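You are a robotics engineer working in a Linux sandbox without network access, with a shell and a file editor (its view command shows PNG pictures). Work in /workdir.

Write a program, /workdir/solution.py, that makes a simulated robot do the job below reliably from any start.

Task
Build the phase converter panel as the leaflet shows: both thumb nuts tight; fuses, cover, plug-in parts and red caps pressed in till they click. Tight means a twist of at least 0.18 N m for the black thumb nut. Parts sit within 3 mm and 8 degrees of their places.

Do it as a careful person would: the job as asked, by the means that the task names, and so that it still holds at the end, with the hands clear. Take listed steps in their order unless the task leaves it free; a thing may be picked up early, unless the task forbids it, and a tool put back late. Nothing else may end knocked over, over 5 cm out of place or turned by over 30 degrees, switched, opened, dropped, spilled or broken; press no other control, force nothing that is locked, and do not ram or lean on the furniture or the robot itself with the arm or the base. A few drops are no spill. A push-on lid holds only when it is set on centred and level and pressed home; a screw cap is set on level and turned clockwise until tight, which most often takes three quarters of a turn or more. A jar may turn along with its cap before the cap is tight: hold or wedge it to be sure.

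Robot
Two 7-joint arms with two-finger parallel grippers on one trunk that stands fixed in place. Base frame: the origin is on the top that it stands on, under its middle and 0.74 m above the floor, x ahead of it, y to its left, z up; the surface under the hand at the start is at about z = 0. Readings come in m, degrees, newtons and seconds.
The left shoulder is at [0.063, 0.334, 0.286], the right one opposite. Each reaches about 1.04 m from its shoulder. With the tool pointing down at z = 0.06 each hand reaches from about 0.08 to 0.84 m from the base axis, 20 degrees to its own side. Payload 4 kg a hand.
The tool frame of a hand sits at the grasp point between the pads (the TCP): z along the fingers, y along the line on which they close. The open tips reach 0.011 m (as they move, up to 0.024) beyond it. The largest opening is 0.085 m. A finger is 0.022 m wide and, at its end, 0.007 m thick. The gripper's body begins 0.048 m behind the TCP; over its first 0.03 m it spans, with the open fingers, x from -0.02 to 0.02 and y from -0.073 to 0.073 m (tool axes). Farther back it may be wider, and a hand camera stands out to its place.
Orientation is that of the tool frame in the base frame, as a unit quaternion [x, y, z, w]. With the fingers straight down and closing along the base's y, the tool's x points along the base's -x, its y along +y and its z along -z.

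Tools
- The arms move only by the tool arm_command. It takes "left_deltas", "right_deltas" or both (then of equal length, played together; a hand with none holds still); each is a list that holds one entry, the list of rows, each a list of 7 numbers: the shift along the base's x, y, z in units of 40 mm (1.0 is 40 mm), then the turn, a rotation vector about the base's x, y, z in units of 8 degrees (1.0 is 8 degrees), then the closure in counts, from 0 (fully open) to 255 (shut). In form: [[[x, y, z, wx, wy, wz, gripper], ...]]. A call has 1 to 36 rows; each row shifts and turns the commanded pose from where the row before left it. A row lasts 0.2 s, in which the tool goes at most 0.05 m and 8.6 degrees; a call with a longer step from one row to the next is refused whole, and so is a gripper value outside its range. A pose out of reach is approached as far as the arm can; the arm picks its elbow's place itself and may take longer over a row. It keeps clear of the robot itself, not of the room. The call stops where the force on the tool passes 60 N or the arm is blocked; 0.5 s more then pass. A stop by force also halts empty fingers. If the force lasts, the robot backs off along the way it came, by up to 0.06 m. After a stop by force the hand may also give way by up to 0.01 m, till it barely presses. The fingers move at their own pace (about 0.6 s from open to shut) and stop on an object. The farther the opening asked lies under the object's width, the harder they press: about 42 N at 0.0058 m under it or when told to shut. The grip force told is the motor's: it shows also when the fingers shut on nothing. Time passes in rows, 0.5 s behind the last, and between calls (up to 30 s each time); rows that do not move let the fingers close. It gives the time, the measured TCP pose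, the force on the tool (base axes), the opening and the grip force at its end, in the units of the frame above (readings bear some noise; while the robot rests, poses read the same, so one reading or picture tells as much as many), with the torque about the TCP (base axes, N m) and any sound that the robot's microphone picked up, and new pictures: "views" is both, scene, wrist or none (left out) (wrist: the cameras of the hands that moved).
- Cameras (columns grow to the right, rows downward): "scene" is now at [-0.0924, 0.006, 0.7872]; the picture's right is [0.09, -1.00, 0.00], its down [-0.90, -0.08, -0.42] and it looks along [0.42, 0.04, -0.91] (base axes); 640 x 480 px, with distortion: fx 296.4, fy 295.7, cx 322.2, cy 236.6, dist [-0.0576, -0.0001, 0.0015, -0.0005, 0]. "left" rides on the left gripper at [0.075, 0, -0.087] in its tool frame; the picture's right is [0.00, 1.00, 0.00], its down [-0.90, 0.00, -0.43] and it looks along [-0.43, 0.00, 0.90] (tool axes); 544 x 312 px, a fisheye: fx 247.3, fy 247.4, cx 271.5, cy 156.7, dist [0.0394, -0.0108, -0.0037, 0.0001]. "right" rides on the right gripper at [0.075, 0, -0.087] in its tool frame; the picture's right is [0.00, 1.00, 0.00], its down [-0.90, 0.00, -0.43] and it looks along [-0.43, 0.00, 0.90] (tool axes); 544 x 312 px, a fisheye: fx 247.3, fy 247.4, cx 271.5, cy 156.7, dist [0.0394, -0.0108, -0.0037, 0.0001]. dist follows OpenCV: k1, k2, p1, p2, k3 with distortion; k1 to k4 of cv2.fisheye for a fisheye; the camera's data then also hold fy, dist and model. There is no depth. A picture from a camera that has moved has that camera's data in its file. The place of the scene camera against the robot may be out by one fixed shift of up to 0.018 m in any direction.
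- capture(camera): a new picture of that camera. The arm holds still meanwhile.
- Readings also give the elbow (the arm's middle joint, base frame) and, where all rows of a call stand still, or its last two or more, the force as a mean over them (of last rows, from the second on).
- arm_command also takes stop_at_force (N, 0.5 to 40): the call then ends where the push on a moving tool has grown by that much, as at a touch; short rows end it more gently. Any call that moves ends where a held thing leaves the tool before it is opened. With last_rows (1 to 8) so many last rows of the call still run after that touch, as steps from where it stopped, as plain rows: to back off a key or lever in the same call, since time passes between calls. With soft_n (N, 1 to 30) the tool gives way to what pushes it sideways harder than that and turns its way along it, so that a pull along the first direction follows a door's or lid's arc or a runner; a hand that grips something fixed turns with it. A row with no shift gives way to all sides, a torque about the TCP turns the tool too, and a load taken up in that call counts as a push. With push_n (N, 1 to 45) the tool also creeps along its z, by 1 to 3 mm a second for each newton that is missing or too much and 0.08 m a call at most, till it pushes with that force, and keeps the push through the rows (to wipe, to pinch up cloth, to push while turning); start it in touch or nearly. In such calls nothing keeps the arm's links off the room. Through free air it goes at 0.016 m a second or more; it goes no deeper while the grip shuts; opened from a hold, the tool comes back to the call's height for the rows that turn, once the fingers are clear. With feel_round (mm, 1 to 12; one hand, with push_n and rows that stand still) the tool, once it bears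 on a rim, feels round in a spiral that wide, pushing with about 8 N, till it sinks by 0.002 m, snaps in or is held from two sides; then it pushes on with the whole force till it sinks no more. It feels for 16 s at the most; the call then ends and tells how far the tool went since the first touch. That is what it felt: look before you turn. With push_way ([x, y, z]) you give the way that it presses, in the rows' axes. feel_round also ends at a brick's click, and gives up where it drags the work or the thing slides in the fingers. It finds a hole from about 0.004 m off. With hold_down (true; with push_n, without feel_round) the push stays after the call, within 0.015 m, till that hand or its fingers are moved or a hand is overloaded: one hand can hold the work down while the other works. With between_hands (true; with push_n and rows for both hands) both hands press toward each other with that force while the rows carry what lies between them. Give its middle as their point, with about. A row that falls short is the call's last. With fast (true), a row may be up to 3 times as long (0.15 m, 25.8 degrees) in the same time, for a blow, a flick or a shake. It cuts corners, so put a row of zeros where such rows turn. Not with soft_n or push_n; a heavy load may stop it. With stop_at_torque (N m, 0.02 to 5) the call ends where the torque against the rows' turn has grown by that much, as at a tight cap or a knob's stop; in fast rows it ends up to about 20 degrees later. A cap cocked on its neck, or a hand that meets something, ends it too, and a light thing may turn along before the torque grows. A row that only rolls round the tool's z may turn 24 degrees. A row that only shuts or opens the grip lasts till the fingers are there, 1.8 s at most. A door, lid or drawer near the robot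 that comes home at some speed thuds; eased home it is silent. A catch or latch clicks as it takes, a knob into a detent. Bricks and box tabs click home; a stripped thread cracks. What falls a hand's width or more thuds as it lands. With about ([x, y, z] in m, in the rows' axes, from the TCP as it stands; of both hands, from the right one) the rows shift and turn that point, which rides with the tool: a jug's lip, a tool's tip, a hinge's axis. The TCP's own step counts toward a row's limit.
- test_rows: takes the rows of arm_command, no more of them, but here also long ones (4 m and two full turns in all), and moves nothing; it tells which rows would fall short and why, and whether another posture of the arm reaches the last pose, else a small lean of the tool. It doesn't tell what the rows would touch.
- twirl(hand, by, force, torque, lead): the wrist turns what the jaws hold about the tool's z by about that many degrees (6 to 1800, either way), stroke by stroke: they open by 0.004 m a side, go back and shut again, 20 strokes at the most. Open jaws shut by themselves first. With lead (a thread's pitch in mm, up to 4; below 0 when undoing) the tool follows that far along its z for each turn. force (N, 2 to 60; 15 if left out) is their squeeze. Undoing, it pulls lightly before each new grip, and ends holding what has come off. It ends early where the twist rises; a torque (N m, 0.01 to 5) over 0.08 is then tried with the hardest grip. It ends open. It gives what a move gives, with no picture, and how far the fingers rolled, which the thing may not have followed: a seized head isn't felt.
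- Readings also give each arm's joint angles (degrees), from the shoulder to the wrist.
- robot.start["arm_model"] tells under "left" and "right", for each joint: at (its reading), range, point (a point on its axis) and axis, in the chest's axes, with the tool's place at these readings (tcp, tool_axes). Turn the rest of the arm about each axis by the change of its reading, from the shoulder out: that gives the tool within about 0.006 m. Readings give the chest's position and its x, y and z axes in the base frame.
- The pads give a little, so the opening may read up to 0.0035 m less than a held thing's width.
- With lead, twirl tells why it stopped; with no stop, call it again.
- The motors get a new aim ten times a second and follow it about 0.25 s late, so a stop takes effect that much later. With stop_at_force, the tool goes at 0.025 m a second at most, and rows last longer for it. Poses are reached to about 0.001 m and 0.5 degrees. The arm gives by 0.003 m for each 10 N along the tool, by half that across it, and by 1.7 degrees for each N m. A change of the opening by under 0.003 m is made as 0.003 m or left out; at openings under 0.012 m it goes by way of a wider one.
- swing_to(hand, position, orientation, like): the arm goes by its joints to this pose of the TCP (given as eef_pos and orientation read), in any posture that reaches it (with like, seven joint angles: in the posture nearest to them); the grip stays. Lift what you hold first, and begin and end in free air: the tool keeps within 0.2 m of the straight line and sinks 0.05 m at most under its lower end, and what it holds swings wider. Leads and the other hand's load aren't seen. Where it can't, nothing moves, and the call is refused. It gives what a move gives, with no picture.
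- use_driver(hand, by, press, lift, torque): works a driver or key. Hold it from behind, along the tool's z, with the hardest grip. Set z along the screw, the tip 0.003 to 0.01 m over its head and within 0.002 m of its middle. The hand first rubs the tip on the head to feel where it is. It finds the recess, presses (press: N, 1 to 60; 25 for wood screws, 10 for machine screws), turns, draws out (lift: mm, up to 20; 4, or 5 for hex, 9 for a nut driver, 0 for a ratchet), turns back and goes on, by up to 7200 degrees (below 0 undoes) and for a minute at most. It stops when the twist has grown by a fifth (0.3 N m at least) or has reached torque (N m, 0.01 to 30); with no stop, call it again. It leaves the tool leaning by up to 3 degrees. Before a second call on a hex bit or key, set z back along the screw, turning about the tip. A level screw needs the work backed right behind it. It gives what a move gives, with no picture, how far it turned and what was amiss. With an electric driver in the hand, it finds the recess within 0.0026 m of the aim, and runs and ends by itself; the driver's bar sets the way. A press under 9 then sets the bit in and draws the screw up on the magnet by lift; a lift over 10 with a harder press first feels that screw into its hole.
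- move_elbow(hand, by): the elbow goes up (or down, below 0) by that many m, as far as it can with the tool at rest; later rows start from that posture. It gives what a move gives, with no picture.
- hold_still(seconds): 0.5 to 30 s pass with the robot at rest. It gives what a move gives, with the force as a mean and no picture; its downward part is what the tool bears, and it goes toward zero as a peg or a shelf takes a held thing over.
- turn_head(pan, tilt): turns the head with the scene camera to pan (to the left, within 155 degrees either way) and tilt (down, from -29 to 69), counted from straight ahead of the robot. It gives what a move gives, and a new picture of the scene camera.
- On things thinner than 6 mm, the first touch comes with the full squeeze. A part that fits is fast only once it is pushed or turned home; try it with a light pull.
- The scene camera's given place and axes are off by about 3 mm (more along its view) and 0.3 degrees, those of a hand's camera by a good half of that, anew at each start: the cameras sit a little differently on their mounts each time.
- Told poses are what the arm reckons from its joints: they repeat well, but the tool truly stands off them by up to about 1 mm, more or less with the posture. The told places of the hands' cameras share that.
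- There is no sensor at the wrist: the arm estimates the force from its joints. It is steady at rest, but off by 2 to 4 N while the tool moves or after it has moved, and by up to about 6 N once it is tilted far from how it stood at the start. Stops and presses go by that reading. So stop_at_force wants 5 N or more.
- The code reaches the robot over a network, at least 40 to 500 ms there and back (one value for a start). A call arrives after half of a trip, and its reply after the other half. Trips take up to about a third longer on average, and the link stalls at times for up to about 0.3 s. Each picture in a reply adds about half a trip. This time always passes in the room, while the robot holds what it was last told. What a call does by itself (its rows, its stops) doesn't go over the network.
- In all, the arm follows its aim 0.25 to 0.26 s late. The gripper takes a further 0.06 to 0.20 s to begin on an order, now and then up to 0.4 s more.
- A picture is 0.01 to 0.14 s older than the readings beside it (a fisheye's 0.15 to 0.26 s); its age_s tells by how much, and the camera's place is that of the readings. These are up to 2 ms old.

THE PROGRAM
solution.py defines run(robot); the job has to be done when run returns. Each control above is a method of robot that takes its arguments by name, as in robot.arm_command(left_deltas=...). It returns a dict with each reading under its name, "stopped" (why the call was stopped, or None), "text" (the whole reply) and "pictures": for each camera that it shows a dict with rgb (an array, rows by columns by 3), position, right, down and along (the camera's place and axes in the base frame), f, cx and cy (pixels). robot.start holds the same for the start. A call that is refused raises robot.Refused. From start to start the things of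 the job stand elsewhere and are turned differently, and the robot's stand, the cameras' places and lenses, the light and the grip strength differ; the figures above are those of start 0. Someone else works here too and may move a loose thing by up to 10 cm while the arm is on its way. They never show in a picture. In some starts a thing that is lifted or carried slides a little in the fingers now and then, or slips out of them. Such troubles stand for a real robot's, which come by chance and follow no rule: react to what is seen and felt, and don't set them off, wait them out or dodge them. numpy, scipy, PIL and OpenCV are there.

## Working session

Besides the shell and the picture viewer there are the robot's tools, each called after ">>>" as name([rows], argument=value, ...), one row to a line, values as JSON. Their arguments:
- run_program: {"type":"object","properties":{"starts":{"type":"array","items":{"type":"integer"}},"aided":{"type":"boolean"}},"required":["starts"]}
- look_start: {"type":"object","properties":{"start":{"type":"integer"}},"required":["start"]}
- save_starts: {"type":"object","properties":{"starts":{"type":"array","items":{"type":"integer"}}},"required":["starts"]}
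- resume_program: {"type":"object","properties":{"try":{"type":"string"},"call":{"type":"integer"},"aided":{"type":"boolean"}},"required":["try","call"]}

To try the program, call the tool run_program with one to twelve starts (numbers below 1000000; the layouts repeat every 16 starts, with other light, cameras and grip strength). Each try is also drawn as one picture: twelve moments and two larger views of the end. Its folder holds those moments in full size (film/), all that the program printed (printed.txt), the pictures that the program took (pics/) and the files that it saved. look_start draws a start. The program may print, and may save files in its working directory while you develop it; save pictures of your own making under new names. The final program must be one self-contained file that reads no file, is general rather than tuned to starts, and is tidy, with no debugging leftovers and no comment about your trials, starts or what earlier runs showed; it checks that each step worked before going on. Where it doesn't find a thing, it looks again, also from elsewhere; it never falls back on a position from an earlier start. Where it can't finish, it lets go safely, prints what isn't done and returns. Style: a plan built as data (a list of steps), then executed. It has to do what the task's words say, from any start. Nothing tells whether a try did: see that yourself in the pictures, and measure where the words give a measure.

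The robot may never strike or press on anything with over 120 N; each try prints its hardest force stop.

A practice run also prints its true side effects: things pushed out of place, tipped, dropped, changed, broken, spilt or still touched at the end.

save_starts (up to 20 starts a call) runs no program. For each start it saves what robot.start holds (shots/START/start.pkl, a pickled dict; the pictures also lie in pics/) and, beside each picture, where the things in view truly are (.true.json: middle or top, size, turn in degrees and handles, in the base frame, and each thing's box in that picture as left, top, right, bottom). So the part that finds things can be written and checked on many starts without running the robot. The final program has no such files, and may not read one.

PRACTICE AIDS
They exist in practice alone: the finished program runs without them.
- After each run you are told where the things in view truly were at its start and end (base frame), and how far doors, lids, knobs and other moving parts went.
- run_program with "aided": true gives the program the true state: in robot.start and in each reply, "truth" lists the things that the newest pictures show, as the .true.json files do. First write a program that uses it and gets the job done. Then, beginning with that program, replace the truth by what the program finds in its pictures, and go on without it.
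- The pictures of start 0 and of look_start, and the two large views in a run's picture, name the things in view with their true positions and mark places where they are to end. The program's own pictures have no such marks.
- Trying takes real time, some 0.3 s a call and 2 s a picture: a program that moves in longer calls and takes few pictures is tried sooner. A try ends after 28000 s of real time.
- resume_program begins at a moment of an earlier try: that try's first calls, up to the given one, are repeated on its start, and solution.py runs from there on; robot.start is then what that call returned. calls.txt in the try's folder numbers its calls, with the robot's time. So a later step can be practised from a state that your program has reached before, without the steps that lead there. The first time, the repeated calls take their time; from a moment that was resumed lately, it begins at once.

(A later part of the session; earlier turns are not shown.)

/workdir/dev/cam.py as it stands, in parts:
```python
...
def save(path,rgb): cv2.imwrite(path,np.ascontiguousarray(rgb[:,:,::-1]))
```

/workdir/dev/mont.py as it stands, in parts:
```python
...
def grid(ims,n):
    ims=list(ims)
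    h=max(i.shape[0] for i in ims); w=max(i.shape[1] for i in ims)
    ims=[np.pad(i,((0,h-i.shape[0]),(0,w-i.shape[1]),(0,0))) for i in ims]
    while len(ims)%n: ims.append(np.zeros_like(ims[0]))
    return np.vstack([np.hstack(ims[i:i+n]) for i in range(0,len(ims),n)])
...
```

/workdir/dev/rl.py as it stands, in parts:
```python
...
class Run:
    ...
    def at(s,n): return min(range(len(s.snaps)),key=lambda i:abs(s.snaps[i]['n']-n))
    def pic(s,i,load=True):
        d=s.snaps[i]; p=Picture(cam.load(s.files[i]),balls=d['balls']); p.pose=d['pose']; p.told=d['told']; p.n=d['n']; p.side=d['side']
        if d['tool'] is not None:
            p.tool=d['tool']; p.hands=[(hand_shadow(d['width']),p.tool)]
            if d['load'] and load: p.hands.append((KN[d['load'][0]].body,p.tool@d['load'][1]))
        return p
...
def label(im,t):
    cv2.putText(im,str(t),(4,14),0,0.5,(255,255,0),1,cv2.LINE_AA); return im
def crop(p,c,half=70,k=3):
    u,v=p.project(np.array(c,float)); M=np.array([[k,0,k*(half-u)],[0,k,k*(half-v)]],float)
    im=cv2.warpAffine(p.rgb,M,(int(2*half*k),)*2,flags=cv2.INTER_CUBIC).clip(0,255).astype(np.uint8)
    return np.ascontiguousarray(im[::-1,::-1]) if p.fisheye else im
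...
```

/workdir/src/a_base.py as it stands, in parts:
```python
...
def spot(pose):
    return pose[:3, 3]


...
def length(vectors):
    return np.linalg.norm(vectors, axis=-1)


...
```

```bash
cd /workdir/dev; cat lib.py | head -60; python - <<'E'
from rl import *
R=Run(29,205)
ims=[]
for n in (201,208,210,212,216,230,239,248,250):
    i=R.at(n); p=R.pic(i); 
    c=[.532,-.153,.017] if 205<n<235 else ([.45,-.185,.017] if n>240 else spot(p.tool))
    ims.append(label(crop(p,c,60,3.3),n))
save('a',grid(ims,3)) if 0 else cv2.imwrite('/workdir/pics/a.png',np.vstack([np.hstack(ims[k:k+3]) for k in (0,3,6)])[...,::-1])
E
```

```text
import glob, os, sys, json, pickle
os.environ['OMP_NUM_THREADS']=os.environ['OPENBLAS_NUM_THREADS']='1'
_src=''.join(open(f).read() for f in sorted(glob.glob('/workdir/src/*.py')))
if not os.path.exists('/workdir/dev/whole.py') or open('/workdir/dev/whole.py').read()!=_src:
    open('/workdir/dev/whole.tmp%d'%os.getpid(),'w').write(_src); os.replace('/workdir/dev/whole.tmp%d'%os.getpid(),'/workdir/dev/whole.py')
sys.dont_write_bytecode=True
from whole import *
import cam, mont
from mont import grid, save
NOM=np.eye(4); NOM[:3,:3]=Rotation.from_matrix(np.array([[0,1,0],[-0.902,0,-0.4317],[-0.4317,0,0.902]]).T).as_matrix(); NOM[:3,3]=[0.0745,0,-0.0875]
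def pic(f,w=0.085):
    p=Picture(cam.load(f)); p.name=f
    if p.fisheye:
        p.tool=p.told@inverse(NOM); p.hands=[(hand_shadow(w),p.tool)]
    return p
def draw(p,body,pose,others=(),half=None,k=3,centre=None,reach=2,flip=True):
    e=Edges(p,body,pose,others)
    if half is None: M=np.array([[k,0,(k-1)/2],[0,k,(k-1)/2]],float); size=tuple(int(v*k) for v in p.size)
    else:
        u,v=p.project(spot(pose) if centre is None else centre); M=np.array([[k,0,k*(half-u)],[0,k,k*(half-v)]],float); size=(int(2*half*k),)*2
    im=cv2.warpAffine(p.rgb,M,size,flags=cv2.INTER_CUBIC).clip(0,255); im=(255*(im/255)**0.75).astype(np.uint8)
    if len(e.points):
        e.search(pose,reach); px=e.lay(pose)[0]; m=e.misses(pose)[0]
        for q,w,r in zip(px,e.weight,m):
            c=(0,255,0) if w>0.1 and abs(r)<0.7 else (255,255,0) if w>0.1 and abs(r)<1.5 else (255,0,255)
            cv2.circle(im,tuple(np.round((M@[*q,1])*8).astype(int)),9,c,-1,cv2.LINE_AA,3)
    return np.ascontiguousarray(im[::-1,::-1]) if p.fisheye and flip else im
def logged(f):
    out=[]
    for d,tool,cp,w,tag in pickle.load(open(f,'rb')):
        p=Picture(d); p.tool=tool; p.told=p.pose=cp; p.hands=[(hand_shadow(w),tool)]; p.tag=tag; p.width=w; out.append(p)
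    return out
def flat(p,pose,w,h,res=0.15):
    """the plane z=0 of a pose, x right, y up"""
    u,v=np.meshgrid(np.arange(-w/2,w/2,res),np.arange(h/2,-h/2,-res)); X=carry(pose,np.stack([u,v,0*u],-1)*MM); m=p.project(X).astype(np.float32)
    im=cv2.remap(p.rgb,m[...,0],m[...,1],cv2.INTER_CUBIC).clip(0,255); im=(255*(im/255)**0.7).astype(np.uint8)
    for x in range(-int(w//10)*5,int(w/2)+1,5):
        for y in range(-int(h//10)*5,int(h/2)+1,5): cv2.circle(im,(int((x+w/2)/res),int((h/2-y)/res)),2 if x%10==0 and y%10==0 else 1,(255,0,255) if x or y else (0,255,255),-1)
    return im

KINDOF={'run capacitor':RUN_CAPACITOR,'start capacitor':START_CAPACITOR,'brown clamp strap':STRAP,'red terminal cap':CAP,'black thumb nut':NUT,'white contactor':CONTACTOR,'blue start relay':RELAY,'green terminal block':BLOCK,'cartridge fuse':FUSE}
def truth(s):
    T={}
    for f in glob.glob(f'/workdir/shots/{s%16}/pics/*.true.json'):
        for t in json.load(open(f))['things']: T[(t['name'],tuple(t['centre']))]=t
    return list(T.values())
def true_chassis(s):
    t=[t for t in truth(s) if 'chassis' in t['name']][0]; return shift(*t['centre'][:2])@turn(z=t['yaw'])
PARTS=[s.kind for s in PLAN]
```

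View /workdir/pics/a.png

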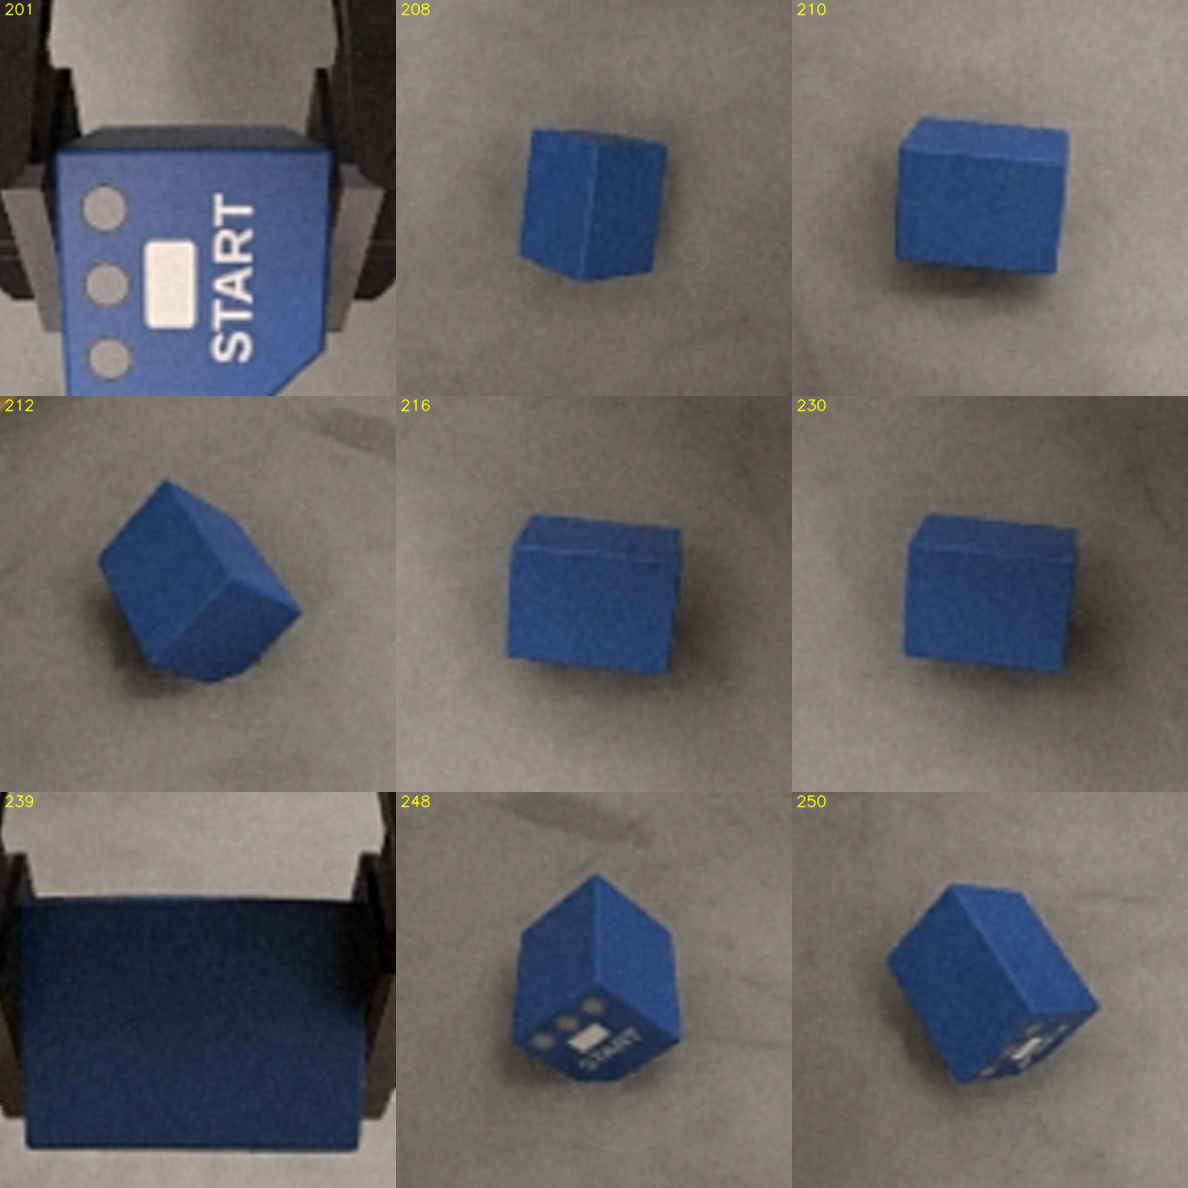

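```bash
cd /workdir; grep -v "travel\|search\|path\|TOUCH" runs/029_start205/log.txt | awk -F'[[|]' '$2>253' | cut -c1-150 | head -50; grep -c ASKEW runs/029_start205/log.txt; grep "ASKEW\|took" runs/029_start205/log.txt | tail -12; cat src/e_fit.py | sed -n 95,161p
```

```text
[392|977] ## ASKEW blue relay 0.42/202 [451,-185,16] tilt 42 []
[399|1005] ## ASKEW blue relay 0.34/95 [439,12,129] tilt 16 []
[402|1017]   see +blue rela [451,-192,17] up[-1, 0, 0] z90
[406|1026]   measure False blue rela [451,-192,17] up[-1, 0, 0] z90 moved [0,0,0] best 0.38/104 of 105 doubts 1 []
[408|1030]   measure False blue rela [451,-192,17] up[-1, 0, 0] z90 moved [0,0,0] best 0.38/122 of 105 doubts 1 []
[411|1043]   measure False blue rela [451,-192,17] up[-1, 0, 0] z90 moved [0,0,0] best 0.37/104 of 105 doubts 1 []
[426|1074]   see +fuse [676,-222,7] up[1, 0, 0] z-129
[526|1320]    REFUSED swing_to the robot refused a call: it found no way there; nothing moved [86,-41,-79,55,89,78,-138] [-0.199,0.462,0.998]
[532|1336]   see ~white con [132,-48,22] up[1, 0, 0] z137
[590|1502] ## ASKEW blue relay 0.49/217 [455,-188,12] tilt 38 []
[597|1531] ## ASKEW blue relay 0.32/85 [430,4,142] tilt 41 []
[600|1543]   see +blue rela [449,-185,17] up[-1, 0, 0] z108
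[604|1551]   measure False blue rela [449,-185,17] up[-1, 0, 0] z108 moved [0,0,0] best 0.39/107 of 105 doubts 1 []
[606|1556]   measure False blue rela [449,-185,17] up[-1, 0, 0] z108 moved [0,0,0] best 0.39/147 of 105 doubts 1 []
[609|1568]   measure False blue rela [449,-185,17] up[-1, 0, 0] z108 moved [0,0,0] best 0.41/123 of 105 doubts 1 []
[640|1640]   see -white con [132,-49,22] up[1, 0, 0] z137
[642|1646]   see +white con [132,-49,22] up[1, 0, 0] z137
[648|1657]   see +run capac [130,-77,20] up[1, 0, 0] z153
[764|1960] ## ASKEW blue relay 0.42/234 [446,-182,31] tilt 28 []
[771|1988] ## ASKEW blue relay 0.44/69 [445,12,127] tilt 37 []
[774|2000]   see +blue rela [449,-185,17] up[-1, 0, 0] z107
[778|2009]   measure False blue rela [449,-185,17] up[-1, 0, 0] z107 moved [0,0,0] best 0.40/109 of 105 doubts 1 []
[780|2013]   measure False blue rela [449,-185,17] up[-1, 0, 0] z107 moved [0,0,0] best 0.39/88 of 105 doubts 1 []
[783|2026]   measure False blue rela [449,-185,17] up[-1, 0, 0] z107 moved [0,0,0] best 0.38/124 of 105 doubts 1 []
[959|2464] ## ASKEW blue relay 0.44/205 [450,-180,11] tilt 37 []
[966|2492] ## ASKEW blue relay 0.44/72 [443,17,129] tilt 32 []
[969|2503]   see +blue rela [449,-185,17] up[-1, 0, 0] z107
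[973|2511]   measure False blue rela [449,-185,17] up[-1, 0, 0] z107 moved [0,0,0] best 0.41/150 of 105 doubts 1 []
[975|2516]   measure False blue rela [449,-185,17] up[-1, 0, 0] z107 moved [0,0,0] best 0.41/163 of 105 doubts 1 []
[978|2528]   measure False blue rela [449,-185,17] up[-1, 0, 0] z107 moved [0,0,0] best 0.40/100 of 105 doubts 1 []
[1135|2958] ## ASKEW blue relay 0.41/234 [450,-181,12] tilt 37 []
[1139|2974]   see -white con [132,-49,22] up[1, 0, 0] z137
[1142|2987] ## ASKEW blue relay 0.27/75 [432,6,138] tilt 33 []
[1145|2998]   see +blue rela [449,-185,17] up[-1, 0, 0] z108 | +white con [128,-46,28] up[0, 0, -1] z114
[1149|3007]   measure False blue rela [449,-185,17] up[-1, 0, 0] z108 moved [0,0,0] best 0.42/109 of 105 doubts 1 []
[1151|3011]   measure True blue rela [453,-181,17] up[1, 0, 0] z16 moved [3.7,3.2,-0] best 0.48/157 of 111 doubts 2 []
[1153|3018]   measure True blue rela [454,-182,17] up[0, 1, 0] z118 moved [0.7,-1.1,-0] best 0.63/107 of 103 doubts 2 []
[1155|3024]   measure False blue rela [454,-182,17] up[0, 1, 0] z118 moved [0,0,0] best 0.44/86 of 97 doubts 2 []
[1157|3034]   measure False blue rela [454,-182,17] up[0, 1, 0] z118 moved [0,0,0] best 0.45/86 of 105 doubts 2 []
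[1159|3039]   measure True blue rela [452,-189,17] up[1, 0, 0] z33 moved [-2.3,-6.2,0] best 0.48/131 of 111 doubts 0 []
[1159|3039]  plan blue rela ('left', 0, '0.0', 'blue rela [345,645,17] up[1, 0, 0] z150') 2.4s
[1161|3046]   measure False blue rela [452,-189,17] up[1, 0, 0] z33 moved [0,0,0] best 0.42/95 of 97 doubts 0 []
[1163|3056]   measure False blue rela [452,-189,17] up[1, 0, 0] z33 moved [0,0,0] best 0.40/118 of 105 doubts 0 []
[1165|3065]   measure False blue rela [452,-189,17] up[1, 0, 0] z33 moved [0,0,0] best 0.40/124 of 105 doubts 0 []
[1179|3097]   see -run capac [130,-77,20] up[1, 0, 0] z153
[1236|3241]   see -white con [131,-50,22] up[1, 0, 0] z-43 | ?blue rela [448,-208,17] up[-1, 0, 0] z-53
[1240|3249]   measure False blue rela [448,-208,17] up[-1, 0, 0] z-53 moved [0,0,0] best 0.45/144 of 105 doubts 1 []
[1242|3260]   measure False blue rela [448,-208,17] up[-1, 0, 0] z-53 moved [0,0,0] best 0.23/107 of 105 doubts 1 []
[1244|3266]   see +white con [131,-49,22] up[1, 0, 0] z-134
[1337|3523] ## ASKEW blue relay 0.53/217 [455,-189,13] tilt 37 []
31
[1965|5254] ## ASKEW blue relay 0.42/205 [451,-183,14] tilt 39 []
[1972|5284] ## ASKEW blue relay 0.40/205 [451,-184,16] tilt 41 []
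[1979|5313] ## ASKEW blue relay 0.44/74 [442,16,129] tilt 29 []
[2154|5832] ## ASKEW blue relay 0.44/204 [450,-180,11] tilt 36 []
[2161|5861] ## ASKEW blue relay 0.35/94 [430,4,143] tilt 36 []
[2350|6378] ## ASKEW blue relay 0.41/200 [451,-185,16] tilt 42 []
[2357|6407] ## ASKEW blue relay 0.35/127 [437,-0,130] tilt 23 []
[2532|6858] ## ASKEW blue relay 0.42/207 [451,-184,14] tilt 41 []
[2539|6886] ## ASKEW blue relay 0.28/64 [427,9,134] tilt 24 []
[2733|7417] ## ASKEW blue relay 0.43/246 [446,-182,32] tilt 29 []
[2740|7447] ## ASKEW blue relay 0.52/203 [455,-190,12] tilt 38 []
[2747|7477] ## ASKEW blue relay 0.37/74 [438,11,133] tilt 41 []
    return weighted @ rates, weighted @ miss


def fit_pose(pictures, body, pose, play, frame=None, others=(), reaches=(6, 3, 2)):
    """Moves a body within its play (in the axes of a frame) till its edges lie on the pictures'."""
    frame = shift(*spot(pose)) if frame is None else frame
    hold, twist, now, views = stiffness(play), np.zeros(6), pose, []
    for stage, reach in enumerate(reaches):
        if stage == 0 or reaches[stage - 1] > 3:
            views = [Edges(picture, body, now, others) for picture in pictures]
            views = [view for view in views if len(view.points) > 3]
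        if not views:
            return Fit(now, 0.0, 0.0)
        for view in views:
            view.search(now, reach)
        for limit in np.array([2.0, 1.2, 0.8]) * reach:
            normal, pull = map(sum, zip(*(normal_equations(view, now, frame, limit) for view in views)))
            twist = twist + np.linalg.solve(normal + np.diag(hold), pull - hold * twist)
            now = twisted(pose, twist, frame)
    due = np.concatenate([np.minimum(length(view.contrast), 90) * np.where(view.shiny, 0.2, 1)
                          for view in views])
    met = np.concatenate([(view.weight > 0.1) * trust(view.misses(now)[0], 2.0) for view in views])
    return Fit(now, float(due @ met / due.sum()), due.sum() / 90)


def fit_mounts(sightings, pose):
    """The hand cameras' true places, from sightings (side, told camera, fitted pose) of a thing at rest.

    Gives each mount's correction, the thing's pose and by how much the sightings still disagree.
    """
    def solved(values):
        left, right, moved = values.reshape(3, 6)
        mounts = {"left": twisted(np.eye(4), left, np.eye(4)), "right": twisted(np.eye(4), right, np.eye(4))}
        return mounts, twisted(pose, moved, pose)

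    def disagreement(values):
        mounts, thing = solved(values)
        gaps = [inverse(thing) @ told @ mounts[side] @ inverse(told) @ seen for side, told, seen in sightings]
        return np.array([[*spot(gap) / MM, *turn_between(np.eye(4), gap) * 3] for gap in gaps])

    hold = np.sqrt(np.concatenate([stiffness([2, 2, 2, .3, .3, .3])] * 2 + [stiffness([20, 20, 0, 0, 0, 5])]))
    best = least_squares(lambda scaled: np.concatenate([disagreement(scaled / hold).ravel() / 0.3, scaled]),
                         np.zeros(18)).x / hold
    return *solved(best), float(np.abs(disagreement(best)).max())


def paint_misfits(picture, body, poses, others):
    """For each of some poses of a body, about how many pixels show another hue than they should."""
    hidden = picture.silhouette(picture.hands, grow=2) | ~picture.shows(picture.pixels)
    patch = picture.silhouette([(body, pose) for pose in poses], grow=2) & ~hidden
    if not patch.any():
        return np.zeros(len(poses))
    colours, rays = Colours(picture, ~hidden), picture.rays(picture.pixels[patch])
    full = max(0.35, np.percentile(colours.chroma[patch], 95))

    def hues(red, blue):
        chroma = np.column_stack([red, blue])
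        return chroma / np.maximum(length(chroma), full)[:, None]

    seen, due, misfits = hues(colours.red[patch], colours.blue[patch]), np.zeros((*patch.shape, 2), np.float32), []
    for pose in poses:
        red, green, blue = np.log(cast([(body, pose), *others], spot(picture.pose), rays)[1] / COLOURS["bench"]).T
        due[patch] = hues(red - green, blue - green)
        misfits.append(np.sum((cv2.GaussianBlur(due, (0, 0), 1)[patch] - seen) ** 2))
    return np.array(misfits)
```

```bash
cd /workdir; sed -n 1,95p src/e_fit.py; grep -n "class Rect" -A32 src/c_solids.py; grep -n "\.ups\|up_at" src/*.py | cut -c1-170
```

```text
# ---------------------------------------------------------------------------------------------
# Fitting a body's edges to pictures
# ---------------------------------------------------------------------------------------------

class Edges:
    """The edges of a body that should show in a picture, with the change of colour across each."""

    def __init__(self, picture, body, pose, others=()):
        eye = spot(picture.pose)
        step = max(3 * picture.scale_at(spot(pose)), 1.5 * MM)
        found = [prism.edges(carry(inverse(pose), eye), step) for prism in body]
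        shiny = np.repeat([prism.colour == "steel" for prism in body], [len(p) for p, _ in found])
        self.picture = picture
        self.points, self.ways = (np.concatenate(column) for column in zip(*found))
        pixels, across = self.lay(pose)
        keep = np.flatnonzero(picture.shows(pixels, 4))
        pixels, across = pixels[keep], across[keep]
        sight = carry(pose, self.points[keep]) - eye
        rays = [unit(sight), picture.rays(pixels + 1.3 * across), picture.rays(pixels - 1.3 * across)]
        depth, colour, _ = cast([(body, pose), *others, *picture.hands], eye, np.concatenate(rays))
        _, ahead, behind = np.split(colour, 3)
        contrast = np.nan_to_num(ahead - behind)
        seen = (depth[:len(keep)] > length(sight) - 0.8 * MM) & (length(contrast) > 25)
        keep = keep[seen]
        self.points, self.ways, self.shiny = self.points[keep], self.ways[keep], shiny[keep]
        self.contrast = contrast[seen]

    def lay(self, pose):
        """Each edge point's pixel, and the direction across the edge there."""
        pixels = self.picture.project(carry(pose, self.points))
        along = self.picture.project(carry(pose, self.points + 0.1 * MM * self.ways)) - pixels
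        return pixels, unit(along)[:, ::-1] * [1, -1]

    def search(self, pose, reach):
        """Looks across each edge for its change of colour, up to `reach` pixels away."""
        pixels, across = self.lay(pose)
        offsets = np.arange(-reach - 1, reach + 1.01, 0.5)
        line = pixels[:, None] + offsets[:, None] * across[:, None]
        along = (across[:, ::-1] * [1, -1])[:, None]
        profile = sum(sample(self.picture.light, line + k * along) for k in (-1, 0, 1)) / 3
        gain = 128 / GAMMA / np.maximum(profile.mean(axis=(1, 2)), 0.02) ** (1 - 1 / GAMMA)
        slope = (profile[:, 2:] - profile[:, :-2]) * gain[:, None, None]
        answer = np.einsum("nkc,nc->nk", slope, unit(self.contrast))
        answer[self.shiny] = length(slope[self.shiny])
        before, peak, after = answer[:, :-2], answer[:, 1:-1], answer[:, 2:]
        nearness = 1 - 0.5 * (offsets[2:-2] / reach) ** 2
        merit = np.where((peak >= before) & (peak > after), peak * nearness, 0)
        best = np.arange(len(pixels)), merit.argmax(axis=1)
        bend = np.minimum(before[best] - 2 * peak[best] + after[best], -1e-6)
        offset = offsets[2:-2][best[1]] + np.clip((before[best] - after[best]) / (4 * bend), -0.5, 0.5)
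        self.across, self.aim = across, pixels + offset[:, None] * across
        self.weight = np.clip((merit[best] - 4) / 14, 0, 1) * np.where(self.shiny, 0.4, 1)

    def misses(self, pose):
        """How many pixels each edge lies off, and how that changes as the point shifts."""
        points = carry(pose, self.points)
        pixels = self.picture.project(points)
        moved = self.picture.project(points[:, None] + 1e-5 * np.eye(3)) - pixels[:, None]
        rate = np.einsum("nkc,nc->nk", moved, self.across) / 1e-5
        return np.sum((self.aim - pixels) * self.across, axis=1), rate, points


def twist_rates(rate, points, frame):
    """How the misses change with a twist of the points in the axes of a frame."""
    axes = frame[:3, :3]
    return np.hstack([rate @ axes, np.cross(points - spot(frame), rate) @ axes])


def trust(miss, limit):
    return np.clip(1 - (miss / limit) ** 2, 0, 1) ** 2


def stiffness(play):
    """The weights that hold a twist within its play (three times mm, three times degrees)."""
    return 1 / (np.maximum(play, 1e-3) * np.repeat([MM, np.pi / 180], 3)) ** 2


@dataclass
class Fit:
    pose: np.ndarray
    score: float  # the share of the expected edges that were found in their places
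    weight: float  # how many edges were expected

    @property
    def evidence(self):
        return self.weight * (self.score - 0.4)


def normal_equations(view, pose, frame, limit):
    miss, rate, points = view.misses(pose)
    rates = twist_rates(rate, points, frame)
    weighted = rates.T * view.weight * trust(miss, limit)
    return weighted @ rates, weighted @ miss
47:class Rect:
48-    """A rectangle; `cut` takes off its corner toward -x and -y."""
49-
50-    def __init__(self, width, depth, x=0.0, y=0.0, cut=0.0):
51-        a, b = width / 2, depth / 2
52-        first = [(-a, cut - b), (cut - a, -b)] if cut else [(-a, -b)]
53-        self.centre = np.array([x, y]) * MM
54-        self.points = np.array(first + [(a, -b), (a, b), (-a, b)]) * MM + self.centre
55-        self.sides = np.roll(self.points, -1, axis=0) - self.points
56-        self.normals = unit(self.sides[:, ::-1] * [1, -1])
57-
58-    def span(self, origin, rays):
59-        rate = rays @ self.normals.T
60-        rate[np.abs(rate) < 1e-12] = 1e-12
61-        reach = np.sum((self.points - origin) * self.normals, axis=1) / rate
62-        enters, leaves = np.where(rate < 0, reach, -1e3), np.where(rate > 0, reach, 1e3)
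63-        return (enters.max(axis=1), leaves.min(axis=1),
64-                self.normals[enters.argmax(axis=1)], self.normals[leaves.argmin(axis=1)])
65-
66-    def rim(self, step):
67-        counts = np.maximum(1, np.round(length(self.sides) / step)).astype(int)
68-        side = np.repeat(np.arange(len(counts)), counts)
69-        share = np.concatenate([(np.arange(n) + 0.5) / n for n in counts])
70-        return self.points[side] + self.sides[side] * share[:, None], unit(self.sides)[side]
71-
72-    def corners(self, _eye):
73-        return self.points
74-
75-
76-class Prism:
77-    def __init__(self, outline, low, high, colour, holes=()):
78-        self.outline, self.holes, self.colour = outline, holes, colour
79-        self.low, self.high = low * MM, high * MM
src/d_models.py:107:    def up_at(self, pose):
src/d_models.py:108:        return max(self.ups, key=lambda up: pose[2, :3] @ up)
src/d_models.py:111:        upright = self.up_at(pose) is self.ups[0] and abs(self.foot_at(pose) - self.floors[0]) < 5 * MM
src/d_models.py:148:        leans = [(up, angle_between(-up, way)) for up in self.ups]
src/d_models.py:158:                return Hold(pose, width, grip.seats and way @ self.ups[0] < -0.999, grip.rank)
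src/g_find.py:104:        for up in kind.ups:
src/h_world.py:235:            starts = [kind.resting(up, *thing.middle[:2], yaw) for up in kind.ups
src/h_world.py:291:        starts = [centre @ slant @ kind.resting(up, 0, 0, yaw) for slant in SLANTS for up in kind.ups
src/j_routes.py:64:                             + 3 * (kind.round and up is not kind.ups[0]))
src/m_builder.py:110:        staging = staging_places(self.world, thing, thing.kind.ups)
src/m_builder.py:190:        places, costs = staging_places(self.world, load.thing, kind.ups)
```

```bash
cd /workdir; for s in 200 201 204 206 207 208 211; do echo "--$s"; grep -A5 "did not close" runs/029_start$s/log.txt | grep "measure\|see" | head -2 | cut -c1-150; done; grep -B32 -A3 "does not go into" runs/029_start211/log.txt | grep -v "TOUCH\|path"| cut -c1-190
```

```text
--200
[163|367]   see -green ter [410,-302,10] up[1, 0, 0] z40 | +green ter [355,-301,10] up[1, 0, 0] z40
[165|374]   see -white con [474,-487,22] up[1, 0, 0] z-15
--201
[331|775]   see -blue rela [394,-331,23] up[0, 0, 1] z132 | +blue rela [415,-250,23] up[0, 0, 1] z84
[333|778]   measure True blue rela [415,-250,23] up[0, 0, 1] z87 moved [-0.2,-0.1,0.1] best 0.82/90 of 15 doubts 0 []
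--204
[411|930]   see -white con [526,331,28] up[0, 0, 1] z81 | +white con [571,274,28] up[0, 0, 1] z-93
[413|933]   measure True white con [572,274,27] up[0, 0, 1] z-90 moved [0.1,0.2,-0.1] best 0.93/112 of 15 doubts 0 []
--206
[120|252]   see -fuse cove [73,-102,23] up[0, 0, 1] z35 | +fuse cove [168,-88,23] up[0, 0, 1] z73
[122|256]   measure True fuse cove [167,-88,23] up[0, 0, 1] z130 moved [-0.4,-0.7,-0] best 0.73/170 of 9 doubts 0 []
--207
[36|129]   see ?fuse cove [142,-414,24] up[0, 0, 1] z0
[36|129]   measure True fuse [338,-148,7] up[1, 0, 0] z152 moved [-0.5,0.3,0] best 0.91/42 of 3 doubts 0 []
--208
[36|138]   see ~green ter [483,-258,10] up[1, 0, 0] z19
[36|138]   measure True fuse [474,1,7] up[1, 0, 0] z11 moved [0,0,0] best 0.92/39 of 3 doubts 0 []
--211
[213|550]   see -green ter [422,-313,10] up[1, 0, 0] z135 | +green ter [390,-266,10] up[1, 0, 0] z-50
[215|559]   measure True green ter [388,-266,10] up[1, 0, 0] z131 moved [-1.6,0.7,0] best 0.74/85 of 13 doubts 0 []
[641|1804]   down False d[-0.2,-0.2,0.4] r[-0.2,0,0.1] F -0.4
[643|1807]   took 29.3 29.4
[643|1807]  travel left [342,-36,177] lean 0 q [-52,28,0,95,-0,57,9] cost 0.0
[645|1816]   in hand 0.07 0.21/47 d[0,0,0] r[0,0,0]
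[645|1816]   chassis 0.61/199 d[0.5,-0.8,-0] r[0,0,0.2]
[648|1820]   down False d[0.2,0.1,0.1] r[0.1,-0.1,-0] F -0.4
[649|1822]   touch True d[1,-0.6,8.7] r[-0.2,-0.3,-0] [-51,32,-2,98,2,51,7]
[649|1822]   entered d[1,-0.6,4.7] r[-0.2,-0.3,-0] [-51,32,-2,98,2,51,7]
[658|1831]   push False 4.7:1 4.6:5 4.6:9 4.4:13 4.4:17 4.4:21 4.4:25 4.4:28 4.3:32 4.4:36
[660|1849]   FEEL d[0.4,0,0.3] r[0.1,0.5,0.3] 7.0
[668|1858]   push False 4.5:1 4.7:11 4.7:13 4.6:17 4.6:21 4.6:22 4.6:28 4.6:32 4.6:36
[669|1859]  travel left [343,-37,177] lean 0 q [-52,28,0,95,-0,57,9] cost 0.0
[671|1861]   in hand 0.16 0.20/47 d[0,0,0] r[0,0,0]
[671|1861]   chassis 0.59/198 d[-0.1,-0.2,-0] r[0,0,-0]
[674|1864]   down False d[0.2,0,-0.2] r[0.2,0.1,0] F -0.2
[675|1866]   touch True d[0.4,-0.2,8.8] r[0.2,0.1,0] [-51,32,-2,97,1,51,8]
[675|1866]   entered d[0.4,-0.2,4.8] r[0.2,0.1,0] [-51,32,-2,97,1,51,8]
[683|1874]   push False 4.8:2 4.7:6 4.7:10 4.7:15 4.7:18 4.7:22 4.7:26 4.7:30 4.6:34
[685|1892]   FEEL d[0.2,0.4,0.2] r[-0.2,-0.1,0.3] 7.9
[692|1900]   push False 4.8:4 4.8:12 4.5:16 4.5:22 4.5:24 4.5:29 4.4:31 4.4:36
[693|1901]  travel left [343,-37,177] lean 0 q [-52,28,0,94,-0,57,9] cost 0.0
[695|1902]   in hand 0.16 0.17/47 d[0,0,0] r[0,0,0]
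[695|1902]   chassis 0.57/202 d[0,0,-0] r[0,0,0.1]
[698|1906]   down False d[0.1,0.3,-0.2] r[-0.2,-0,-0.2] F -1.5
[699|1908]   touch True d[0.9,-0.7,8.7] r[-0.2,-0,-0.2] [-51,32,-2,98,1,51,8]
[699|1908]   entered d[0.9,-0.7,4.7] r[-0.2,-0,-0.2] [-51,32,-2,98,1,51,8]
[708|1917]   push False 4.7:1 4.6:5 4.6:9 4.6:13 4.6:15 4.6:20 4.6:22 4.6:26 4.6:30 4.6:34
[710|1936]   FEEL d[0.7,-0.4,0.2] r[0,0,-0.1] 8.5
[717|1943]   push False 4.7:1 4.7:11 4.6:16 4.7:20 4.6:23 4.6:26 4.6:30 4.6:34
[718|1944] ## Trying again: the red cap does not go into its place.
[718|1944]  travel left [390,335,127] lean 0 q [-29,23,38,123,-21,41,-141] cost 0.9
[721|1954]   in hand 0.00 0.10/51 d[0,0,0] r[0,0,0]
```

```bash
cd /workdir; grep -h -E "^\[[0-9|]+\] (==|  push|  FEEL|  touch)" runs/029_*/log.txt | awk '/==/{name=$0; sub(/.*== /,"",name); sub(/ [0-9]+s$/,"",name); sub(/(first|second|third) /,"",name)} /push False/{print name ": " $0} /FEEL/{n[name]++} /==/{m[name]++} END{for(k in m) print k, m[k], n[k]}' | cut -c1-220;  grep -h "REFUSED" runs/029_*/log.txt | wc -l; grep -c "entered False" runs/029_*/log.txt
```

```text
press on the red cap: [595|1735]   push False 8.5:1 1.1:14 1.1:18 1.0:21 0.9:25 0.8:28 -1.1:29 -2.5:30
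press on the red cap: [658|1831]   push False 4.7:1 4.6:5 4.6:9 4.4:13 4.4:17 4.4:21 4.4:25 4.4:28 4.3:32 4.4:36
press on the red cap: [668|1858]   push False 4.5:1 4.7:11 4.7:13 4.6:17 4.6:21 4.6:22 4.6:28 4.6:32 4.6:36
press on the red cap: [683|1874]   push False 4.8:2 4.7:6 4.7:10 4.7:15 4.7:18 4.7:22 4.7:26 4.7:30 4.6:34
press on the red cap: [692|1900]   push False 4.8:4 4.8:12 4.5:16 4.5:22 4.5:24 4.5:29 4.4:31 4.4:36
press on the red cap: [708|1917]   push False 4.7:1 4.6:5 4.6:9 4.6:13 4.6:15 4.6:20 4.6:22 4.6:26 4.6:30 4.6:34
press on the red cap: [717|1943]   push False 4.7:1 4.7:11 4.6:16 4.7:20 4.6:23 4.6:26 4.6:30 4.6:34
plug in the relay 12 11
plug in the terminal block 12 2
press on the fuse cover 12 8
press on the red cap 33 13
screw the thumb nut tight 22 1
stand the start capacitor in its ring 11 
press in the fuse 36 6
plug in the contactor 11 2
lay the strap over the capacitors 11 1
stand the run capacitor in its ring 22 
11
runs/029_start200/log.txt:0
runs/029_start201/log.txt:0
runs/029_start202/log.txt:0
runs/029_start203/log.txt:0
runs/029_start204/log.txt:0
runs/029_start205/log.txt:0
runs/029_start206/log.txt:0
runs/029_start207/log.txt:0
runs/029_start208/log.txt:0
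runs/029_start209/log.txt:0
runs/029_start210/log.txt:0
runs/029_start211/log.txt:0
```

```bash
cd /workdir; grep -B12 "^\[641|" runs/029_start211/log.txt | grep -v "TOUCH\|path"| cut -c1-170; grep -A22 "does not go into" runs/029_start211/log.txt | grep -v "TOUCH\|path"| cut -c1-170;  grep -h -B8 "^\[32|.*Trying" runs/029_start207/log.txt runs/029_start208/log.txt | cut -c1-150; grep -l "^\[595|1735" runs/029_*/log.txt; grep -h -A6 "^\[595|1735" runs/029_*/log.txt | cut -c1-150; cd dev; python - <<'E'
from rl import *
R=Run(29,211)
ims=[]
for n in (637,645,671,721,727,730):
    i=R.at(n); p=R.pic(i); d=R.snaps[i]
    L=[l for l in d['loose'] if l[0]=='red cap']
    c=spot(p.tool) if d['load'] else min((spot(l[1]) for l in L),key=lambda x:length(x-spot(p.tool)))
    ims.append(label(crop(p,c,60,3),d['n']))
cv2.imwrite('/workdir/pics/a.png',np.vstack([np.hstack(ims[k:k+3]) for k in (0,3)])[...,::-1])
E
```

```text
[624|1774]   touch True d[0.5,0.5,5.3] r[-0.1,0,-0] [52,30,-2,101,1,49,110]
[624|1774]   entered d[0.5,0.5,1.3] r[-0.1,0,-0] [52,30,-2,101,1,49,110]
[628|1778]    ! arm_command None snap 
[628|1778]   push True 1.3:3 1.2:6 1.1:11 1.0:14 0.0:17
[632|1782]   seated True 0.82/77 d[-0.2,0.6,-0.6] r[-1.6,-0.8,-0] chassis 0.78/279 d[0.4,0,-0] r[0,0,-0]
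[632|1782] ## Done: press on the second red cap.
[632|1782] == press on the third red cap 1900s
[632|1782]  plan red cap ('left', 0, '0.1', 'seat') 0.2s
[632|1782]  travel right [116,-645,380] lean 0 q [-80,1,0,92,0,87,90] cost 0.0
[634|1790]  travel left [450,456,127] lean 0 q [18,27,0,109,0,44,-157] cost 0.1
[637|1797]   measure True red cap [450,456,8] up[0, 0, 1] z-30 moved [0,-0,0.1] best 0.93/68 of 9 doubts 0 []
[637|1797]  plan red cap ('left', 0, '0.0', 'seat') 0.2s
[641|1804]   down False d[-0.2,-0.2,0.4] r[-0.2,0,0.1] F -0.4
[718|1944] ## Trying again: the red cap does not go into its place.
[718|1944]  travel left [390,335,127] lean 0 q [-29,23,38,123,-21,41,-141] cost 0.9
[721|1954]   in hand 0.00 0.10/51 d[0,0,0] r[0,0,0]
[724|1961]   down False d[-0.5,-0.1,-0.2] r[-0.2,0.3,-0.2] F -0.8
[727|1964]  plan red cap ('left', 0, '0.9', 'seat') 0.2s
[727|1964]  travel left [390,335,127] lean 0 q [1,19,0,123,0,38,-149] cost 0.9
[730|1970]   measure True red cap [391,333,8] up[0, 0, 1] z-26 moved [-0,-0,-0] best 0.94/68 of 9 doubts 0 []
[730|1970]  plan red cap ('left', 0, '0.9', 'seat') 0.2s
[734|1977]   down False d[-0.4,0.4,0.1] r[0.1,0.1,0.3] F 0.8
[736|1980]   took 29.3 29.4
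[736|1980]  travel left [343,-37,177] lean 0 q [-52,28,0,95,-0,57,9] cost 0.0
[739|1991]   in hand 0.09 0.79/49 d[-0.9,0.2,0.9] r[-0.1,0,-0]
[739|1991]   chassis 0.73/201 d[0,-0,-0] r[0,0,-0.1]
[742|1994]   down False d[-0.3,-0.3,-0.3] r[-0.1,-0.1,0.2] F 2.3
[743|1996]   touch True d[0.5,0.1,5.3] r[-0.1,-0.1,0.2] [-52,32,-1,98,1,50,8]
[743|1996]   entered d[0.5,0.1,1.3] r[-0.1,-0.1,0.2] [-52,32,-1,98,1,50,8]
[750|2003]    ! arm_command None snap 
[750|2003]   push True 1.3:2 1.2:5 1.1:8 1.1:12 1.0:16 1.0:20 0.9:24 -0.2:26
[754|2007]   seated True 0.76/76 d[-0.2,0.2,-0.5] r[-1.4,-0.8,0] chassis 0.74/231 d[-0,0,-0] r[0,0,-0]
[754|2007] ## Done: press on the third red cap.
[24|103]   see ?fuse cove [181,-395,24] up[0, 0, 1] z0 | +clamp str [295,448,16] up[0, 0, 1] z-70 | +green ter [434,-113,10] up[1, 0, 0] z48 | +blue r
[24|103]   see ?fuse cove [167,-352,24] up[0, 0, 1] z0
[24|103] == press in the first fuse 83s
[24|103]  plan fuse ('left', 0, '0.0', 'seat') 0.3s
[24|103]  travel left [162,-102,126] lean 0 q [-77,30,0,102,0,47,-8] cost 0.0
[26|111]   measure True fuse [163,-100,7] up[1, 0, 0] z113 moved [0,0,0] best 0.93/39 of 3 doubts 0 []
[26|111]  plan fuse ('left', 0, '0.0', 'seat') 0.3s
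[30|119]   down False d[-0,0.4,-0.1] r[-0.3,0,-0] F -0.2
[32|122] ## Trying again: the fingers did not close on the fuse as they should.
--
[24|110] mounts 6 [('[-0.5,1.4,-1.6]', '[-0.07,0.18,0.09]'), ('[0.3,1.2,2.4]', '[0.17,0.16,0.1]')] [227.6,115.8,-0] 169.67 1.02
[24|110]   see +fuse cove [397,-238,24] up[0, 0, 1] z162 | +clamp str [329,421,16] up[0, 0, 1] z177 | +green ter [488,-265,10] up[1, 0, 0] z22 | +blue
[24|110] == press in the first fuse 86s
[24|110]  plan fuse ('left', 0, '5.3', 'seat') 0.4s
[24|110]  travel left [130,-80,126] lean 0 q [-80,28,0,108,-0,45,64] cost 5.3
[26|117]   measure True fuse [130,-81,7] up[1, 0, 0] z-154 moved [0,0,0] best 0.92/39 of 3 doubts 0 []
[26|117]  plan fuse ('left', 0, '5.0', 'seat') 0.3s
[30|127]   down False d[-0,-0.4,-0.3] r[-0.1,-0.1,0.1] F 2.2
[32|130] ## Trying again: the fingers did not close on the fuse as they should.
runs/029_start211/log.txt
[595|1735]   push False 8.5:1 1.1:14 1.1:18 1.0:21 0.9:25 0.8:28 -1.1:29 -2.5:30
[600|1742]    ! arm_command stopped in row 1 (right hand): TOUCH None 
[600|1742]   touch True d[0.8,2,3.9] r[0.2,-0.1,-0.2] [56,33,-2,92,2,55,114]
[607|1749]    ! arm_command None snap 
[607|1749]   push True 0.9:4 0.8:7 0.7:10 0.7:14 0.6:18 0.5:21 0.4:25 -0.4:27
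[609|1751]   seated True 0.79/66 d[0.1,0.3,0.3] r[-0.9,-0.6,-0] chassis 0.77/324 d[0.1,0.1,0] r[-0,0,0]
[609|1751] ## Done: press on the first red cap.
```

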